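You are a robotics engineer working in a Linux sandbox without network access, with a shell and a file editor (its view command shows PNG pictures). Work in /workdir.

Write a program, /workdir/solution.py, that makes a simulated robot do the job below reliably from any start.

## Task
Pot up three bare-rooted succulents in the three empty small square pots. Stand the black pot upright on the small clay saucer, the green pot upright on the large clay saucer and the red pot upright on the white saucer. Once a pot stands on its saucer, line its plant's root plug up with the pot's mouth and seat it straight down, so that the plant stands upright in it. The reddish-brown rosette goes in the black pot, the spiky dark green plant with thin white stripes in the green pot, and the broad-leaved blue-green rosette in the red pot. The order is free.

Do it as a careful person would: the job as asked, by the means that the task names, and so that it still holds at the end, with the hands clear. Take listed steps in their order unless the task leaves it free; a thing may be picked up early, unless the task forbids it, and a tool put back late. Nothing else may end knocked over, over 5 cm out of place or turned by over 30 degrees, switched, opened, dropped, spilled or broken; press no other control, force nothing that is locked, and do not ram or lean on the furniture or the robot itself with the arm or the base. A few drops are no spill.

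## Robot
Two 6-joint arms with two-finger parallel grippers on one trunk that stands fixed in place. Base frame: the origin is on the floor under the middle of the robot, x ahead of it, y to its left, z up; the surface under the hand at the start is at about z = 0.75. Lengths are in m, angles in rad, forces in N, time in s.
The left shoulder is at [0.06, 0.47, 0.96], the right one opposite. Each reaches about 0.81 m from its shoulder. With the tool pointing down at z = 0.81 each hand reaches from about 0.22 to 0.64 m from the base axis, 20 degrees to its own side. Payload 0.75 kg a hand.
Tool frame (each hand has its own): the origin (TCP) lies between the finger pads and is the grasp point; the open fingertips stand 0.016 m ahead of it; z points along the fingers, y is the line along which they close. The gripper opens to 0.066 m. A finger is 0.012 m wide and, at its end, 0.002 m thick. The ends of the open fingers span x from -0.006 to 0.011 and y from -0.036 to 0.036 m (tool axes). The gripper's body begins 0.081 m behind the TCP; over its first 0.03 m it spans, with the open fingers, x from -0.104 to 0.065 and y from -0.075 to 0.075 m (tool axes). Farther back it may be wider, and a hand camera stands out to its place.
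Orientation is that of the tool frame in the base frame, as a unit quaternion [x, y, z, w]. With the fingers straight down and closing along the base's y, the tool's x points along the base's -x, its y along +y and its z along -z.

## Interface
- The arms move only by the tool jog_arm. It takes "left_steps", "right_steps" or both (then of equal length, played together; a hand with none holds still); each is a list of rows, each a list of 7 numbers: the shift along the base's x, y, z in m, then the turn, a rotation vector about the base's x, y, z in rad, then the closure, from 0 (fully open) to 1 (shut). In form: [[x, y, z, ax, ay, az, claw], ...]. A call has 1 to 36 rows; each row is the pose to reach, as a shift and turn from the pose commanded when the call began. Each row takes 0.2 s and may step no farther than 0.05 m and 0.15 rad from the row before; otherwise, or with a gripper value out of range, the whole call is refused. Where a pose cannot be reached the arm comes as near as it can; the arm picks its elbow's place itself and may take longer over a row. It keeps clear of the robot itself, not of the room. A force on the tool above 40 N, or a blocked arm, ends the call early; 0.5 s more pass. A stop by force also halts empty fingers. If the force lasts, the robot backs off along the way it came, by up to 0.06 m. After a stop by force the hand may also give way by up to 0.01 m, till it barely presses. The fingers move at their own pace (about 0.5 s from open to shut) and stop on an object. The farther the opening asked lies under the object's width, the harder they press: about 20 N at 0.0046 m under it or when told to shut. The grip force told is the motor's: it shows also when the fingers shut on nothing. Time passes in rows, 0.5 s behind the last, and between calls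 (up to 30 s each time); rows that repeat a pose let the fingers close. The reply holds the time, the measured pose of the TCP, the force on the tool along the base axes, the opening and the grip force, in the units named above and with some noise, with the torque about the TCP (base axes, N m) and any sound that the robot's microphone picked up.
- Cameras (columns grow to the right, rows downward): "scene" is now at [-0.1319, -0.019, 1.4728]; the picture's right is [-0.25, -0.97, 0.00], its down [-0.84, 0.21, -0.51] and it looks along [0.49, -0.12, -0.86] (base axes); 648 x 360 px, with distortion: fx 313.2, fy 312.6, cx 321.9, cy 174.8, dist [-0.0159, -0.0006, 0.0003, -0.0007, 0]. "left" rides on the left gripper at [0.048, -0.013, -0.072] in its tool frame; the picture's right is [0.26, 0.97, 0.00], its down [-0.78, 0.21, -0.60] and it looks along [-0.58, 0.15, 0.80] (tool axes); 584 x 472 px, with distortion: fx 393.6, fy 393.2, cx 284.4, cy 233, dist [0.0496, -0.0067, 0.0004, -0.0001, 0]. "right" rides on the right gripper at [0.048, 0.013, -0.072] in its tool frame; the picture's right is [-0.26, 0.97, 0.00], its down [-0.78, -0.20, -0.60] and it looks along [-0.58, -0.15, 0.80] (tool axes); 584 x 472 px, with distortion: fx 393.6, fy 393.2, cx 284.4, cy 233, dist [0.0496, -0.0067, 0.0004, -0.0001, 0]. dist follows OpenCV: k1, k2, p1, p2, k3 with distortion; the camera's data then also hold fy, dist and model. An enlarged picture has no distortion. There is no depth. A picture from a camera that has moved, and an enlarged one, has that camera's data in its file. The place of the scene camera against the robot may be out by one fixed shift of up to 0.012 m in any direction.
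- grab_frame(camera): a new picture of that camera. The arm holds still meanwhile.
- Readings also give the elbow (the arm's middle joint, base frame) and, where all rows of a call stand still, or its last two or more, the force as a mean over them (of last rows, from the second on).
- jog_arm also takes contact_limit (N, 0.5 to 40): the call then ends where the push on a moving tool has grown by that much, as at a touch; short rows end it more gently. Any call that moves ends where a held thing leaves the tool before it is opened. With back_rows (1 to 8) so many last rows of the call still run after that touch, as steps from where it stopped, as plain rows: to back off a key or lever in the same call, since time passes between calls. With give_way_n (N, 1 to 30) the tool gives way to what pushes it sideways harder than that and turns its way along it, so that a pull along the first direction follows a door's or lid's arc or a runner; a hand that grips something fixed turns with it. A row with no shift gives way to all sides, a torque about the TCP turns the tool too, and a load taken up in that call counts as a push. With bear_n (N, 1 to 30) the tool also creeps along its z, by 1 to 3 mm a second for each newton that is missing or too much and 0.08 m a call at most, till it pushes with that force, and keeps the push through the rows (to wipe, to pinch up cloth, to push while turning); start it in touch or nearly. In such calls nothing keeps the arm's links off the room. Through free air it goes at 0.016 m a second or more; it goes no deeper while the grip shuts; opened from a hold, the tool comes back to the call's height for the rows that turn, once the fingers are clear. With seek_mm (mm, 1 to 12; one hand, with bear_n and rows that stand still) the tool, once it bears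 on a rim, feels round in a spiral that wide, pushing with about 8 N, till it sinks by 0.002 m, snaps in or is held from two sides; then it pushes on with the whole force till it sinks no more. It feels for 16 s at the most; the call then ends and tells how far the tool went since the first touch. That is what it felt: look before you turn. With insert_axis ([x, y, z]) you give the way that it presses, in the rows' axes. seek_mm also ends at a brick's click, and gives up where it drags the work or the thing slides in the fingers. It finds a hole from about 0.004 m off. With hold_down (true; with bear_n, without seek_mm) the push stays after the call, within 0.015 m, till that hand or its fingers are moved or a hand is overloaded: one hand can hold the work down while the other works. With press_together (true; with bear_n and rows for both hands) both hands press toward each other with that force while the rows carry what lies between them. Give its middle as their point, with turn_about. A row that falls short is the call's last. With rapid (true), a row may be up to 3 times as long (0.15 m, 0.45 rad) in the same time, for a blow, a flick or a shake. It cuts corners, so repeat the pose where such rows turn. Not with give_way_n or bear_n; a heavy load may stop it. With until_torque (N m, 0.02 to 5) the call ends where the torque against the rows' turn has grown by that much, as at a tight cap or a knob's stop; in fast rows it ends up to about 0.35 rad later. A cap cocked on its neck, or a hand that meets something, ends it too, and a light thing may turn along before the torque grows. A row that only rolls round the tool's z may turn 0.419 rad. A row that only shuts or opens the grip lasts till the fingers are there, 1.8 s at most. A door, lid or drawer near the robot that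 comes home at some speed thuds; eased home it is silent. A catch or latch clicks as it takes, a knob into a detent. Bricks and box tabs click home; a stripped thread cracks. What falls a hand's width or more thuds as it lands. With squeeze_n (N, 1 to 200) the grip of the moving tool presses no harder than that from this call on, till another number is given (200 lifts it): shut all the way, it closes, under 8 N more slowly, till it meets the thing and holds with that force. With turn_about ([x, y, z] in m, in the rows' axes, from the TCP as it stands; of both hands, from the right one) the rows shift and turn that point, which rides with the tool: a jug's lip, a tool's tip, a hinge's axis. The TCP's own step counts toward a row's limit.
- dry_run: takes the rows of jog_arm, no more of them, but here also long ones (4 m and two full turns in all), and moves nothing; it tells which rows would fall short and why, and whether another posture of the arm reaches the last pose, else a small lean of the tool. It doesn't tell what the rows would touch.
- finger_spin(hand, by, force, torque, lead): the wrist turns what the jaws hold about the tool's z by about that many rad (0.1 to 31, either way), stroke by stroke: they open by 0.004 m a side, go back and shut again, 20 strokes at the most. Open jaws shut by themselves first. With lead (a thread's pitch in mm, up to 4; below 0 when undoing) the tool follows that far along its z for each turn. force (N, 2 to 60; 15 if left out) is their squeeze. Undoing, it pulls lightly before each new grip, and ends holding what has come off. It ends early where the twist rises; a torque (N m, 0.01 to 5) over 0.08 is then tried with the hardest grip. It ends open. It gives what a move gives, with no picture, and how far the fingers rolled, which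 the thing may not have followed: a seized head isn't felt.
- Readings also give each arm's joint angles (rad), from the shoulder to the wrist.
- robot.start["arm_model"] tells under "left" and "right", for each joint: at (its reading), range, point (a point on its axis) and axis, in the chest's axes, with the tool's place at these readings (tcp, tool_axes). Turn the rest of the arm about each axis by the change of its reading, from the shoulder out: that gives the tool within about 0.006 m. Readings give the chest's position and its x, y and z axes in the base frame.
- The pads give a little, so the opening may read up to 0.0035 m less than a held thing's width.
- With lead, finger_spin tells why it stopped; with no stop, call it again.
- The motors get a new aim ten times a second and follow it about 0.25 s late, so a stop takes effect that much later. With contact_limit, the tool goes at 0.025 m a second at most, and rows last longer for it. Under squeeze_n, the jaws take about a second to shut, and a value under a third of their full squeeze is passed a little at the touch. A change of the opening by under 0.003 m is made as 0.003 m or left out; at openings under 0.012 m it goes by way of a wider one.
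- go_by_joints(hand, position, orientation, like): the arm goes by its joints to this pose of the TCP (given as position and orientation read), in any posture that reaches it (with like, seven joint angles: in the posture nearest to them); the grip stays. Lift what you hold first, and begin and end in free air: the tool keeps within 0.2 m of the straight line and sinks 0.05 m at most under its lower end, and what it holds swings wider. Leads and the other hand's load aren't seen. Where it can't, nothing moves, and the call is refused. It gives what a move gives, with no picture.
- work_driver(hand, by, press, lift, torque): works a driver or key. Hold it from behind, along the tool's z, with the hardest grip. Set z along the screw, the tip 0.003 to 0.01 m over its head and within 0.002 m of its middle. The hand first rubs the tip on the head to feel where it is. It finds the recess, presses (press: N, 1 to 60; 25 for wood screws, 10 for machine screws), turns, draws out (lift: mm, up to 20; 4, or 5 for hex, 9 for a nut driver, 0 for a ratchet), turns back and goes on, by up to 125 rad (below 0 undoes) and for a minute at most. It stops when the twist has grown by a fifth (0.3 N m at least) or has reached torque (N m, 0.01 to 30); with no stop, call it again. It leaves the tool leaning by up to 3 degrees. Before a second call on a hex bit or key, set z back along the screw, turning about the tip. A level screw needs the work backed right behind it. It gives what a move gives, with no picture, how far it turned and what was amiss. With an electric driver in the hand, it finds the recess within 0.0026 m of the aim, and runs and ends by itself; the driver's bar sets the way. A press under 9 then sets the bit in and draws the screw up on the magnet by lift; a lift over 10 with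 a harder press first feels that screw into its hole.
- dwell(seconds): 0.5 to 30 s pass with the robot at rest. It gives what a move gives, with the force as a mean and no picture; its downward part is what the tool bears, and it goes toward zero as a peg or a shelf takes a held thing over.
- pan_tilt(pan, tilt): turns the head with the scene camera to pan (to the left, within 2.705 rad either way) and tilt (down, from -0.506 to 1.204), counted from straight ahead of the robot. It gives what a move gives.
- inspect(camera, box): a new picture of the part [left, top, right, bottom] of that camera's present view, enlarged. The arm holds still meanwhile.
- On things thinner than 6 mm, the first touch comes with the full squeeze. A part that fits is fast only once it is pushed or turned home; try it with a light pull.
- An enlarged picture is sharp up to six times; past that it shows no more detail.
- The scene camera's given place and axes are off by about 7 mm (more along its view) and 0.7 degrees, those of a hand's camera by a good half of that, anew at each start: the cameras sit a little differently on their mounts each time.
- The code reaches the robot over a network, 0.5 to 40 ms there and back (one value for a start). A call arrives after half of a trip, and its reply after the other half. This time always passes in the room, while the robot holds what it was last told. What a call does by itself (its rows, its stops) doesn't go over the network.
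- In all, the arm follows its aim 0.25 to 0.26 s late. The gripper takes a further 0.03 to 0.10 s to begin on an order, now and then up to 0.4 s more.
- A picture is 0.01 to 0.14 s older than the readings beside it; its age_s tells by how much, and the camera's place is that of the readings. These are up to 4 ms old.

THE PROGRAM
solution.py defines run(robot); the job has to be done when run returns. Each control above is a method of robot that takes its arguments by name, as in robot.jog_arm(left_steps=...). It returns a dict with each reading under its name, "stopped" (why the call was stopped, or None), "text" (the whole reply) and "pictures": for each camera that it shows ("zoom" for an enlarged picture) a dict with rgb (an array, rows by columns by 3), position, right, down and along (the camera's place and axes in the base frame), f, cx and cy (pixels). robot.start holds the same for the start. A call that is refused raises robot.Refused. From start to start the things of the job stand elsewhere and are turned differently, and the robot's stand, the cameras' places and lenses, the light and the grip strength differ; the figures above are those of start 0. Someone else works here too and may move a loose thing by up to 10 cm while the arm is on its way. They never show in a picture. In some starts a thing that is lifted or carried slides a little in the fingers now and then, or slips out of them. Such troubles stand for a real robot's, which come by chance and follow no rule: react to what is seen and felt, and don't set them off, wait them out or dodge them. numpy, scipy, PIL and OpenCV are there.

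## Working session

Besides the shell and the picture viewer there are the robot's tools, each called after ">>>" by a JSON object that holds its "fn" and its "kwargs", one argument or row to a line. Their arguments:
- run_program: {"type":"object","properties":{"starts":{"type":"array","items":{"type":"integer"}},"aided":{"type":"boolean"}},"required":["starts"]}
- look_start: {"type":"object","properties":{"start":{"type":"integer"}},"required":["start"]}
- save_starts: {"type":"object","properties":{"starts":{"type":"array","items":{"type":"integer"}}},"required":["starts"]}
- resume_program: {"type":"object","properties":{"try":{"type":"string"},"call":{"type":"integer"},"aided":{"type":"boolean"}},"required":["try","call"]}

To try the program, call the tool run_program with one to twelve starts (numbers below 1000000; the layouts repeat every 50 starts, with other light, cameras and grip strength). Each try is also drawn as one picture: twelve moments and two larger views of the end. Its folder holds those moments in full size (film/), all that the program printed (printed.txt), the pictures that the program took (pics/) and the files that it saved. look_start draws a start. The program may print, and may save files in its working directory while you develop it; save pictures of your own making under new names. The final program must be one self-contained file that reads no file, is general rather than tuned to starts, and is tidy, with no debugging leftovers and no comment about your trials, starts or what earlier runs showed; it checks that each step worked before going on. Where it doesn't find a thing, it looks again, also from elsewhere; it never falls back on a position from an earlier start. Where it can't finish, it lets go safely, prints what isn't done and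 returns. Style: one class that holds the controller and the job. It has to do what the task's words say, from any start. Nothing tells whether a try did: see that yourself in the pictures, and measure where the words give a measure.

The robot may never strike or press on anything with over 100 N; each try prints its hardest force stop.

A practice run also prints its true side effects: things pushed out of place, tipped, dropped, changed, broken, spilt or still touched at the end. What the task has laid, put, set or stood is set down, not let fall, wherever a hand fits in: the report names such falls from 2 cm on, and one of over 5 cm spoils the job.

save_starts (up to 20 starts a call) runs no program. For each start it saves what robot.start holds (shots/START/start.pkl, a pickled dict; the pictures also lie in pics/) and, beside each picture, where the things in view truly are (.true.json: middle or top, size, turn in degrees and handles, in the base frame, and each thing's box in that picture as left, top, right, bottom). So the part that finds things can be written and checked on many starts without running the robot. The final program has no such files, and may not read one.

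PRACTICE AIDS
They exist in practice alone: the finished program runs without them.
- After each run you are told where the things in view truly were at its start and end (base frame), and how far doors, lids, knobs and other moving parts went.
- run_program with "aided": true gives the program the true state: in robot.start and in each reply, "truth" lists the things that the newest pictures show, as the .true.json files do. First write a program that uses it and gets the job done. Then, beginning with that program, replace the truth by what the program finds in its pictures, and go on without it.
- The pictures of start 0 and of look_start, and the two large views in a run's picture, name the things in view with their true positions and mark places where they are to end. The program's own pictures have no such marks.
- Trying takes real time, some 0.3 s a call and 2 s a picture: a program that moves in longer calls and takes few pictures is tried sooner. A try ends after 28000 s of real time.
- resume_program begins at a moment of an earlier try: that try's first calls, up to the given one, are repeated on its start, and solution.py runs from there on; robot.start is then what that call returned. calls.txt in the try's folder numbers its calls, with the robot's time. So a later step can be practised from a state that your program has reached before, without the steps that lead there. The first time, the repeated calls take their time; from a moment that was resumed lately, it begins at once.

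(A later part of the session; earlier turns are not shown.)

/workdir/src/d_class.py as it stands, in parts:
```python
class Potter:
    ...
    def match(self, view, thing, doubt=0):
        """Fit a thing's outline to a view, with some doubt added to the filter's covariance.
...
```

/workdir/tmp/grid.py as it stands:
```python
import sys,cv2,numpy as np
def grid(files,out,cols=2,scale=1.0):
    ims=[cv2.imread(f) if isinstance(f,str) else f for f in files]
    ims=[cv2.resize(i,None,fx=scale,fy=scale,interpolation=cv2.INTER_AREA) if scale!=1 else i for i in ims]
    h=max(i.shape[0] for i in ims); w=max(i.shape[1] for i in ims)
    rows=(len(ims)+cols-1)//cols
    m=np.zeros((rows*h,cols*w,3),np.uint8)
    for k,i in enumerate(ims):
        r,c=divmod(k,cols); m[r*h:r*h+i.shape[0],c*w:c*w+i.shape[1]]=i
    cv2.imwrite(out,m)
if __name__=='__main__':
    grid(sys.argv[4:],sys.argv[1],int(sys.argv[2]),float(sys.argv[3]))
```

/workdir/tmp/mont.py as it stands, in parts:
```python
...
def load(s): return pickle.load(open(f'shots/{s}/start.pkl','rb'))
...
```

View /workdir/tmp/g.png

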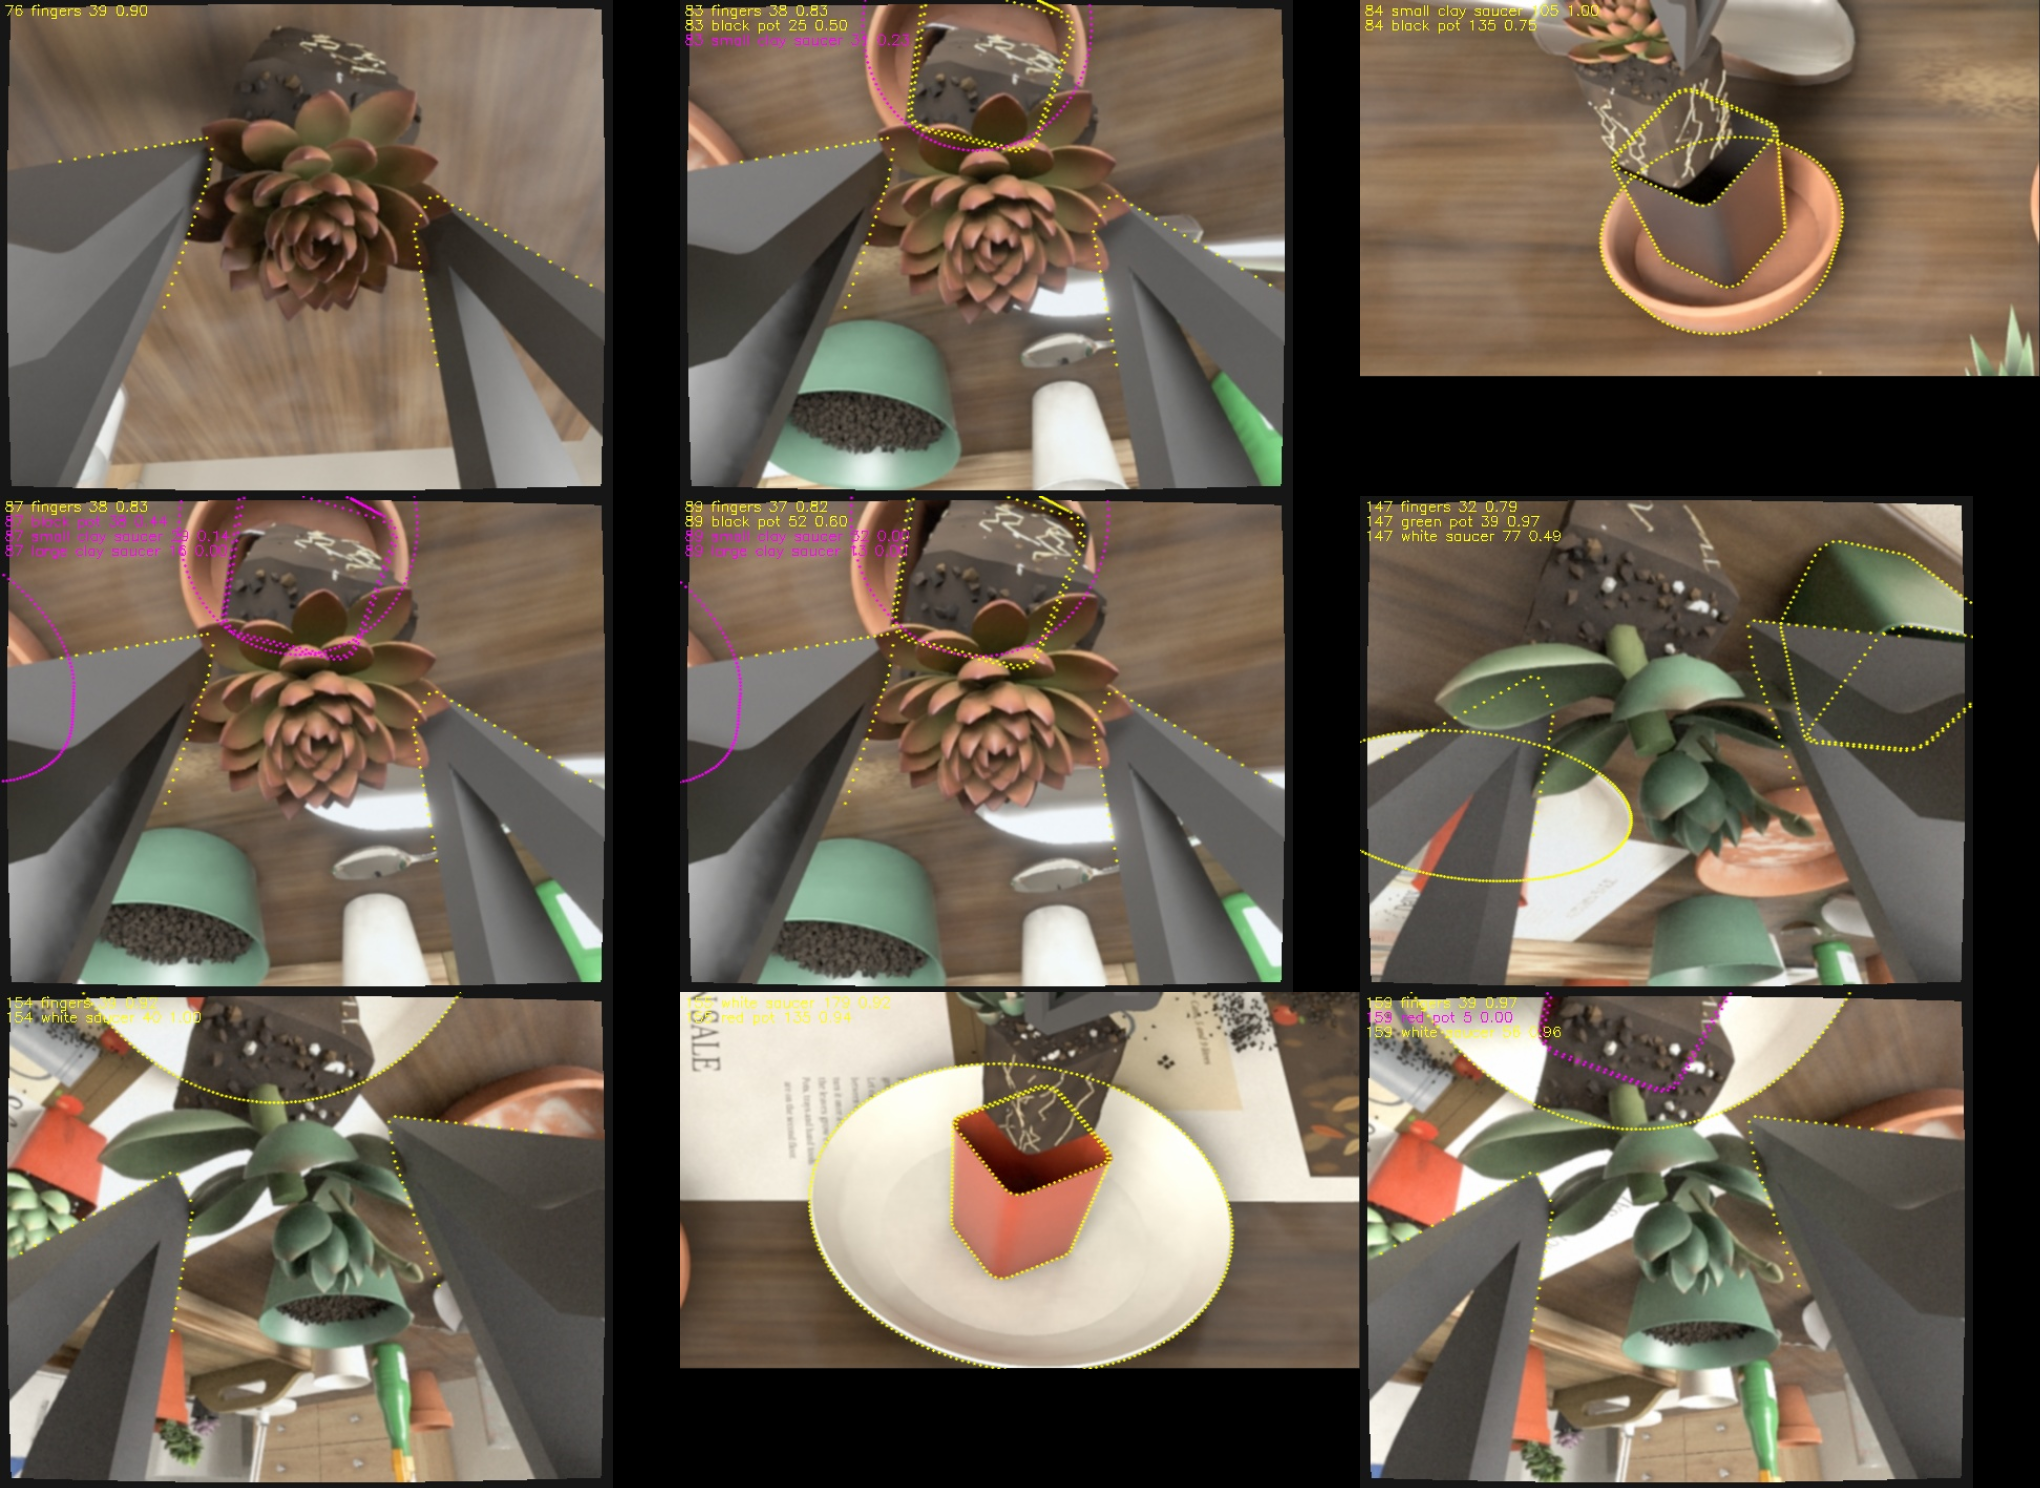

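```bash
cd /workdir; R=runs/046_start220; python3 tmp/grid.py tmp/g.png 2 1.3 $R/v080.jpg $R/v150.jpg; cat > tmp/t56.py <<'E'
"""what the hand camera sees of the support while a plant is lined up, and the true offset at the rim"""
import glob,re,sys,pickle,numpy as np
N={'reddish rosette':('red houseleek','black pot','small clay saucer'),'spiky plant':('zebra haworthia','green pot','large clay saucer'),'blue-green rosette':('blue echeveria','red pot','white saucer')}
OFF = {'red houseleek': (-.0015, .0015), 'zebra haworthia': (-.002, .0006), 'blue echeveria': (-.0024, .0043)}
rows=[]
for run in sorted(sum([glob.glob('/workdir/'+a) for a in sys.argv[1:]],[])):
    st,calls=pickle.load(open('/workdir/runs/'+run.split('/')[-1]+'/tap.pkl','rb')); cur=None
    for l in open(run+'/log.txt'):
        m=re.match(r'(\d+) PLACE (.*?) (left|right)',l)
        if m and m[2] in N: cur=m[2]; s={}; last=None; moves=[]
        m=re.match(r'(\d+) +(left|right) \d+ (.*?) (\d+) (\S+)',l)
        if cur and m:
            s.setdefault(m[1],'')
            if m[3].rstrip('?') in N[cur][1:]: s[m[1]]+=' %s%s%s:%s'%('P' if 'pot' in m[3] else 'S','?'*('?' in m[3]),m[4],m[5][1:])
        if cur and ('RELEASE' in l or 'BACKOUT' in l):
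            k=list(s)
            if len(k)>=3:
                T={t['name']:t for t in calls[int(k[2])-1][2].get('truth',[]) if 'centre' in t}
                a,b=T.get(N[cur][0]),T.get(N[cur][0]+' nursery pot')
                if not b:
                    for j in range(int(k[2])-1,0,-1):
                        b=([t for t in calls[j][2].get('truth',[]) if t['name']==N[cur][0]+' nursery pot'] or [None])[0]
                        if b: break
                if a and b:
                    y=np.radians(a['yaw']); o=np.array([[np.cos(y),-np.sin(y)],[np.sin(y),np.cos(y)]])@OFF[N[cur][0]]
                    e=(np.array(a['centre'][:2])+o-b['centre'][:2])*1e3
                    rows.append((np.hypot(*e),'%s %s %s t%d |'%(run[-3:],cur[:5],e.round(0),a['tilt'])+' |'.join(s.values())))
            cur=None
rows.sort(reverse=True)
print(len(rows),np.percentile([r[0] for r in rows],[50,75,90,97]).round(1))
for r in rows[:24]: print('%.1f'%r[0],r[1])
E
python3 tmp/t56.py 'runs/046*' 'runs/045*' 'runs/042*' 'runs/039*'
```

```text
110 [1.6 2.4 3.1 4.4]
10.1 220 reddi [-7.  7.] t3 | P86:.48 S6:.00 | P25:.50 S31:.23 | P38:.44 S29:.14 | P52:.60 S32:.00
7.7 169 spiky [3. 7.] t1 | S8:.00 | | |
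5.2 173 reddi [-4.  3.] t2 | P89:.69 S4:.00 | P29:.29 S30:.43 | P45:.09 S32:.61 | P11:.00 S29:.93
4.6 209 spiky [-2.  4.] t1 | P116:.86 S11:.00 | P17:.76 S35:.00 | P33:.64 S43:.00 | P50:.79 S49:.00
3.9 172 spiky [-1.  4.] t1 | P60:.78 S19:.00 | P5:.00 S26:.00 | P5:.00 S27:.00 | P21:.90 S34:.00
3.8 173 spiky [-3.  2.] t1 | P113:.69 S28:.90 | P17:.71 S37:.00 | P31:.63 S43:.00 | P48:.71 S48:.00
3.7 168 blue- [-0.  4.] t1 | P122:.48 S46:.96 | P68:.72 S52:.00 | P83:.59 S51:.94 | P90:.43 S49:.00
3.3 252 reddi [-1. -3.] t1 | | P1:.00 | P7:.00 S1:.00 | P11:.00 S4:.00
3.2 174 reddi [-3. -2.] t2 | P115:.66 S11:.00 | P14:.71 S27:.00 | P22:.77 S26:.00 | P34:.62 S29:.00
3.2 170 blue- [-1. -3.] t0 | P95:.73 S18:.68 | P8:.00 S50:.82 | P24:.62 S53:.79 | P34:.56 S46:.81
3.2 154 spiky [0. 3.] t3 | P71:.86 S31:.96 | P17:.94 S35:.00 | P18:.83 S36:.00 | P29:.93 S43:.00
3.1 159 spiky [-0.  3.] t1 | P96:.97 S25:.58 | P23:.65 S40:.97 | P31:.77 S43:.97 | P47:.62 S50:.97
3.1 207 spiky [1. 3.] t1 | P83:.85 S29:.99 | P26:.89 S47:.00 | P16:.88 S40:.00 | P37:.73 S57:.00
3.1 150 spiky [ 1. -3.] t0 | P90:.79 S45:.84 | P21:.76 S37:.76 | P27:.67 S39:.77 | P37:.75 S47:.88
2.9 171 reddi [-3.  0.] t0 | P90:.76 S3:.00 | P39:.65 S32:.00 | P44:.68 S33:.00 | P47:.66 S35:.00
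2.9 168 spiky [-2.  2.] t1 | P103:.67 S41:.98 | P6:.00 S32:.00 | P15:.67 S35:.00 | P25:.60 S39:.00
2.9 156 reddi [-2.  2.] t0 | P71:.77 S4:.00 | P19:.74 S25:.00 | P20:.85 S25:.00 | P32:.72 S29:.00
2.8 207 blue- [2. 2.] t1 | P61:.62 S29:.99 | P12:.58 S44:.99 | P10:.00 S46:.00 | P8:.00 S43:.00
2.8 206 blue- [ 2. -2.] t0 | P128:.65 S38:.82 | P79:.72 S52:.86 | P70:.70 S51:.86 | P76:.59 S49:.81
2.7 164 blue- [2. 2.] t1 | P70:.59 S38:.99 | P16:.62 S45:.00 | P14:.57 S46:.00 | P15:.73 S44:.00
2.6 213 reddi [-2. -2.] t1 | P66:.59 S1:.00 | P31:.52 S24:.00 | P47:.45 S28:.00 | P42:.48 S30:.00
2.6 150 reddi [-2.  2.] t1 | P68:.76 | P10:.00 S23:.00 | P11:.00 S24:.00 | P28:.64 S28:.00
2.6 211 reddi [ 2. -2.] t1 | P121:.77 S7:.00 | P96:.73 S45:.00 | P110:.86 S41:.00 | P108:.83 S42:.00
2.6 163 reddi [-2.  2.] t1 | P62:.79 S2:.00 | P47:.79 S27:.00 | P49:.65 S28:.00 | P50:.60 S29:.00
```

View /workdir/tmp/g.png

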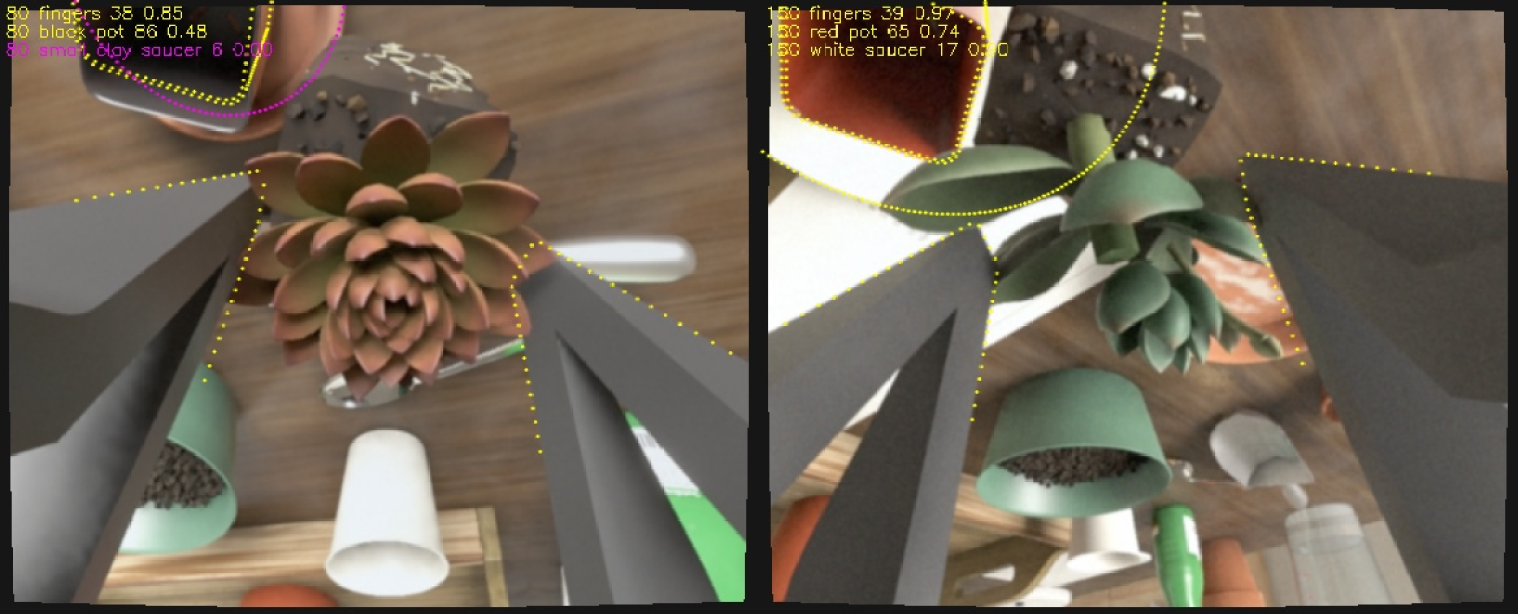

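```bash
cd /workdir && ls src dev && wc -l src/*.py && cat src/a_head.py src/b2_sets.py
```

```text
dev:
align.py
aligned.pkl
arm.py
armfit.py
build.py
calib.pkl
calib.py
carve.py
cols.py
core.py
crops.pkl
crops.py
crops2.pkl
crops2.py
ctl.py
ctl2.py
devlib.py
e1.py
e2.py
e3.py
e4.py
e5.py
e6.py
ed.py
edges.pkl
fake.py
fing.py
fview.py
held.py
hooks.py
kin.py
lay.py
leafE.pkl
leaffit.py
leaffit2.py
leaves.pkl
leaves_v1.pkl
lg.py
mk.py
mount.pkl
ov2.pkl
ov2.py
overviews.pkl
plugfit.py
prune.py
replay.py
rows.pkl
snap.py
snaptest.py
table.py
tints.py
tr.py
truthfit.py
views.pkl
views.py
vis.py
x1.py
x2.py
x3.py
x4.py
x5.py
x6.py
x7.py
x8.py
x9.py

src:
a_head.py
b1_leaves.py
b2_sets.py
b_shapes.py
c_vision.py
d_class.py
  149 src/a_head.py
   79 src/b1_leaves.py
   69 src/b2_sets.py
   83 src/b_shapes.py
  165 src/c_vision.py
  704 src/d_class.py
 1249 total
"""Pot up three succulents: each pot onto its saucer, then each plant into its pot.

Every thing is known by its shape.  Its outline is matched in the pictures, and one Kalman
filter keeps the poses of the things together with the errors of the cameras and of the arms'
readings, so that each picture corrects all that the next move depends on.

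Lengths are in m and angles in rad, but the shapes are written in mm.  A pose is a 4 x 4
matrix; a twist is a shift followed by a rotation vector.
"""
import math
from contextlib import suppress
from itertools import product
from types import SimpleNamespace

import cv2
import numpy as np
from scipy import ndimage
from scipy.spatial import ConvexHull
from scipy.spatial.transform import Rotation

MM = 0.001
TABLE = 0.75
UP = np.array([0.0, 0.0, 1.0])
SIDES = {"left": 1, "right": -1}
JOINTS = [0, 1, 3, 4, 5, 6]  # the entries of a joint reading that belong to real joints


# ---------------------------------------------------------------------------- geometry

def turn(vector):
    """The matrix of a rotation vector."""
    x, y, z = map(float, vector)
    skew, angle = np.array([[0, -z, y], [z, 0, -x], [-y, x, 0]]), math.hypot(x, y, z) + 1e-12
    return (np.eye(3) + math.sin(angle) / angle * skew
            + 2 * (math.sin(angle / 2) / angle) ** 2 * skew @ skew)


def frame(position, axes=np.eye(3)):
    pose = np.eye(4)
    pose[:3, :3], pose[:3, 3] = axes, position
    return pose


def upright(position, yaw):
    return frame(position, turn(yaw * UP))


def spun(pose, angle):
    """A pose turned about its own z."""
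    return pose @ upright([0, 0, 0], angle)


def inverse(pose):
    return frame(-pose[:3, 3] @ pose[:3, :3], pose[:3, :3].T)


def carry(pose, points):
    return points @ pose[:3, :3].T + pose[:3, 3]


def nudge(pose, twist):
    return frame(pose[:3, 3] + twist[:3], turn(twist[3:]) @ pose[:3, :3])


def shifted(pose, shift):
    return frame(pose[:3, 3] + shift, pose[:3, :3])


def between(start, end):
    """The twist that takes one pose to another."""
    rotation = Rotation.from_matrix(end[:3, :3] @ start[:3, :3].T).as_rotvec()
    return np.r_[end[:3, 3] - start[:3, 3], rotation]


def wrap(angle, period=2 * np.pi):
    return (angle + period / 2) % period - period / 2


def heading(pose):
    """How far a thing, or the line along which a tool closes, is turned about the vertical."""
    return np.arctan2(-pose[0, 1], pose[1, 1])


def lean(pose):
    return np.arccos(np.clip(pose[2, 2], -1, 1))


def pointing(yaw, pitch=0.0):
    """The axes of a tool that points down, leant forward by pitch and then turned by yaw."""
    return turn(yaw * UP) @ turn([0, np.pi - pitch, 0])


def backed(pose, back, aside=0.0, under=0.0):
    """A tool's pose drawn back along its fingers, and shifted along its y and its x."""
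    return pose @ frame([under, aside, -back])


def kinematics(links, angles):
    """The tool's pose at these joint angles, and the twist that each joint gives it."""
    pose, points, axes = np.eye(4), [], []
    for point, axis, angle in zip(links.points, links.axes, angles - links.zero):
        points.append(carry(pose, point))
        axes.append(pose[:3, :3] @ axis)
        rotation = turn(axis * angle)
        pose = pose @ frame(point - rotation @ point, rotation)
    pose = pose @ links.tool
    return pose, np.hstack([np.cross(axes, pose[:3, 3] - points), axes]).T


def joint_angles(links, goal, angles):
    """The joint angles near the given ones that bring the tool closest to a pose."""
    for _ in range(30):
        pose, jacobian = kinematics(links, angles)
        error = between(pose, goal)
        if np.abs(error).max() < 2e-5:
            break
        step = np.linalg.solve(jacobian.T @ jacobian + 2e-5 * np.eye(6), jacobian.T @ error)
        angles = angles + step / max(1, np.abs(step).max() / 0.35)
    return angles


def bearing(links, pose):
    """The direction from an arm's shoulder to a pose."""
    x, y = pose[:2, 3] - links.points[0, :2]
    return np.arctan2(y, x)


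def line(links, start, goal, step):
    """The tool's poses along a straight line, eased at both ends.  The tool turns the way
    round that keeps the wrist off its stop."""
    yaws = [bearing(links, pose) + wrap(heading(pose) - bearing(links, pose))
            for pose in (start, goal)]
    spin = np.r_[0, 0, 0, (yaws[1] - yaws[0]) * UP]
    rest = between(nudge(start, spin), goal)
    count = max(np.linalg.norm(rest[:3]) / step, (abs(spin[5]) + np.linalg.norm(rest[3:])) / 0.1)
    shares = (1 - np.cos(np.linspace(0, np.pi, int(count * np.pi / 2) + 3)[1:])) / 2
    return [nudge(nudge(start, share * spin), share * rest) for share in shares]


def strain(links, goal):
    """How awkward a pose is for an arm; it grows fast towards the end of a joint's range."""
    angles = joint_angles(links, goal, links.zero)
    if np.abs(between(kinematics(links, angles)[0], goal)).max() > MM:
        return np.inf
    _, shoulder, elbow, twist, wrist, roll = wrap(angles)
    margins = np.array([elbow - 0.75, 2.9 - elbow, shoulder + 1.7, 1.2 - shoulder, wrist - 0.2,
                        2.1 - wrist, 1.7 - abs(twist), 3.0 - abs(roll)])
    return np.inf if margins.min() < 0 else np.exp(-margins / 0.15).sum() + 0.02 * abs(roll)

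SQUARE = (0, 90, 180, 270)
POT_GRIPS = [grip_at(yaw, pitch, (0, 0, 40)) for pitch in (0.05, 0.25, 0.45, 0.6) for yaw in SQUARE]
RIGHTING_GRIPS = [grip_at(yaw, pitch, (0, 0, 30)) for pitch in (0.7, 0.85, 1.05) for yaw in SQUARE]
# A plant is held above the height of its pot's rim, so that the plug can go down to the floor of
# the pot.  The open fingers have to pass between the leaves and then meet them squarely.
HOUSELEEK_GRIPS = [grip_at(*row) for row in (
    (0, 0.05, (0, -3.3, 56)), (180, 0.05, (0, 2.6, 56)), (130, 0.05, (0, -1, 56)),
    (310, 0.05, (0, 0.5, 56)), (5, 0.25, (8, -2.7, 56)), (177, 0.25, (-5, 3, 56)),
    (90, 0.25, (-9, -2.1, 56)), (230, 0.25, (9, 0.8, 56)), (310, 0.25, (2, -0.5, 56), 0.1),
    (135, 0.45, (-9, 2.5, 56), 0.6), (175, 0.45, (-4, 2, 56), 0.6), (300, 0.45, (4, -1, 56), 0.6))]
HAWORTHIA_GRIPS = [grip_at(*row) for row in (
    (225, 0.25, (-9, 1.2, 58), 0.2), (230, 0.45, (-7, 2, 65)), (230, 0.6, (-3, 2.3, 68)),
    (230, 0.75, (3, 2, 68)), (38, 0.45, (-9, -3.3, 66), 0.3), (38, 0.6, (-9, -4, 66), 0.2),
    (90, 0.6, (-9, 2, 66), 0.3), (176, 0.45, (-9, 8.3, 68), 0.3))]
ECHEVERIA_GRIPS = [grip_at(*row) for row in (
    (135, 0.05, (6, -4, 56)), (310, 0.05, (-3, 4.4, 56)), (135, 0.25, (8, -3, 56)),
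    (310, 0.25, (4, 4.4, 56)), (15, 0.25, (6, -2, 56), 1), (197, 0.25, (2, 4.5, 56), 1),
    (135, 0.45, (9, -3, 56), 0.6), (310, 0.45, (6, 4, 56), 0.6))]
# Each thing: its name, its tint, its hue, and its shape and floor or its leaves and grips.  The hue
# is by how much log red/green, log green/blue and log brightness differ from the table's.
SETS = [
    (("white saucer", WHITE, (-0.2, -0.16, 1.1), WHITE_SAUCER, 4 * MM),
     ("red pot", RED, (0.9, 0.2, -0.5)),
     ("blue-green rosette", LEAF, (-0.3, 0.06, 0.0), ECHEVERIA, ECHEVERIA_GRIPS)),
    (("large clay saucer", CLAY, (0.16, 0.05, 0.6), LARGE_SAUCER, 8 * MM),
     ("green pot", GREEN, (-0.48, 0.15, -0.7)),
     ("spiky plant", LEAF, (-0.28, 0.06, -0.15), HAWORTHIA, HAWORTHIA_GRIPS)),
    (("small clay saucer", CLAY, (0.3, 0.15, 0.45), SMALL_SAUCER, 8 * MM),
     ("black pot", BLACK, (-0.1, -0.14, -1.1)),
     ("reddish rosette", RUST, (0.14, 0.19, -0.35), HOUSELEEK, HOUSELEEK_GRIPS)),
]
HUES = np.array([[1, -1, 0], [0, 1, -1], [1 / 3, 1 / 3, 1 / 3]]).T
SAUCER_LEEWAY = (0.25, 0.15, 0.25)  # how far a saucer's hue may be off


# ---------------------------------------------------------------------------- settings

# Standard deviations of the errors of the six joints' readings.
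ASKEW = np.array([0.014, 0.014, 0.018, 0.05, 0.035, 0.035])  # at the start
DRIFT = np.array([0.003, 0.005, 0.005, 0.008, 0.008, 0.008])  # added by a move of one radian
JITTER = np.array([1, 1, 1, 2, 2, 2]) * 0.0004  # added for each picture
# Standard deviations of a thing's pose, as twists.
SHIFT = np.array([0.001, 0.001, 0.0003, 0.005, 0.005, 0.02])  # added for each look at it standing
SLIDE = np.array([0.0007, 0.0007, 0.0007, 0.015, 0.015, 0.015])  # and for each look at it held
STEADY = np.array([0.002, 0.002, 0.001, 0.02, 0.02, 0.05])  # just gripped or set down
TOTTERING = np.array([0.006, 0.006, 0.006, 0.15, 0.15, 0.2])  # if it may have come to rest askew
SCATTER = np.vstack([np.zeros(6), np.random.default_rng(0).normal(size=(700, 6))])

MIN_FIT, FAIR_FIT, SURE_FIT, CLEAR_FIT = 0.45, 0.6, 0.7, 0.8  # shares of an outline on an edge
MIN_SEEN = 20  # outline points in sight
MIN_MARKS, SURE_MARKS = 14, 40  # landmarks that agree on a pose
BRIGHT = 5.1  # the log brightness of white paper or china
LYING, FALLEN = 0.8, 1.45  # the lean from which a thing counts as lying, and that at which it lies

CELL = 4 * MM
AREA = np.moveaxis(np.mgrid[0.2:0.63:CELL, -0.6:0.6:CELL, TABLE:1][..., 0], 0, -1)  # searched
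STORES_FRONT, STORES_TOP = 0.625, 0.85  # the hands keep off the supplies at the table's back
LOOKOUTS = (0.36, 0.12)  # how far to its side a hand goes to look for things

CLOSE, BLOCKED = 1.5 * MM, 10 * MM  # misses of a slow move
SQUEEZE = 20  # N
NARROWEST, WIDEST = 18 * MM, 56 * MM  # openings of a hand that holds something
DETOUR, TOO_AWKWARD = 2, 9  # the cost of standing a thing elsewhere first, and the highest cost
MOVES = 22  # attempts in all


class Setback(Exception):
    """A step did not go as it should."""
```

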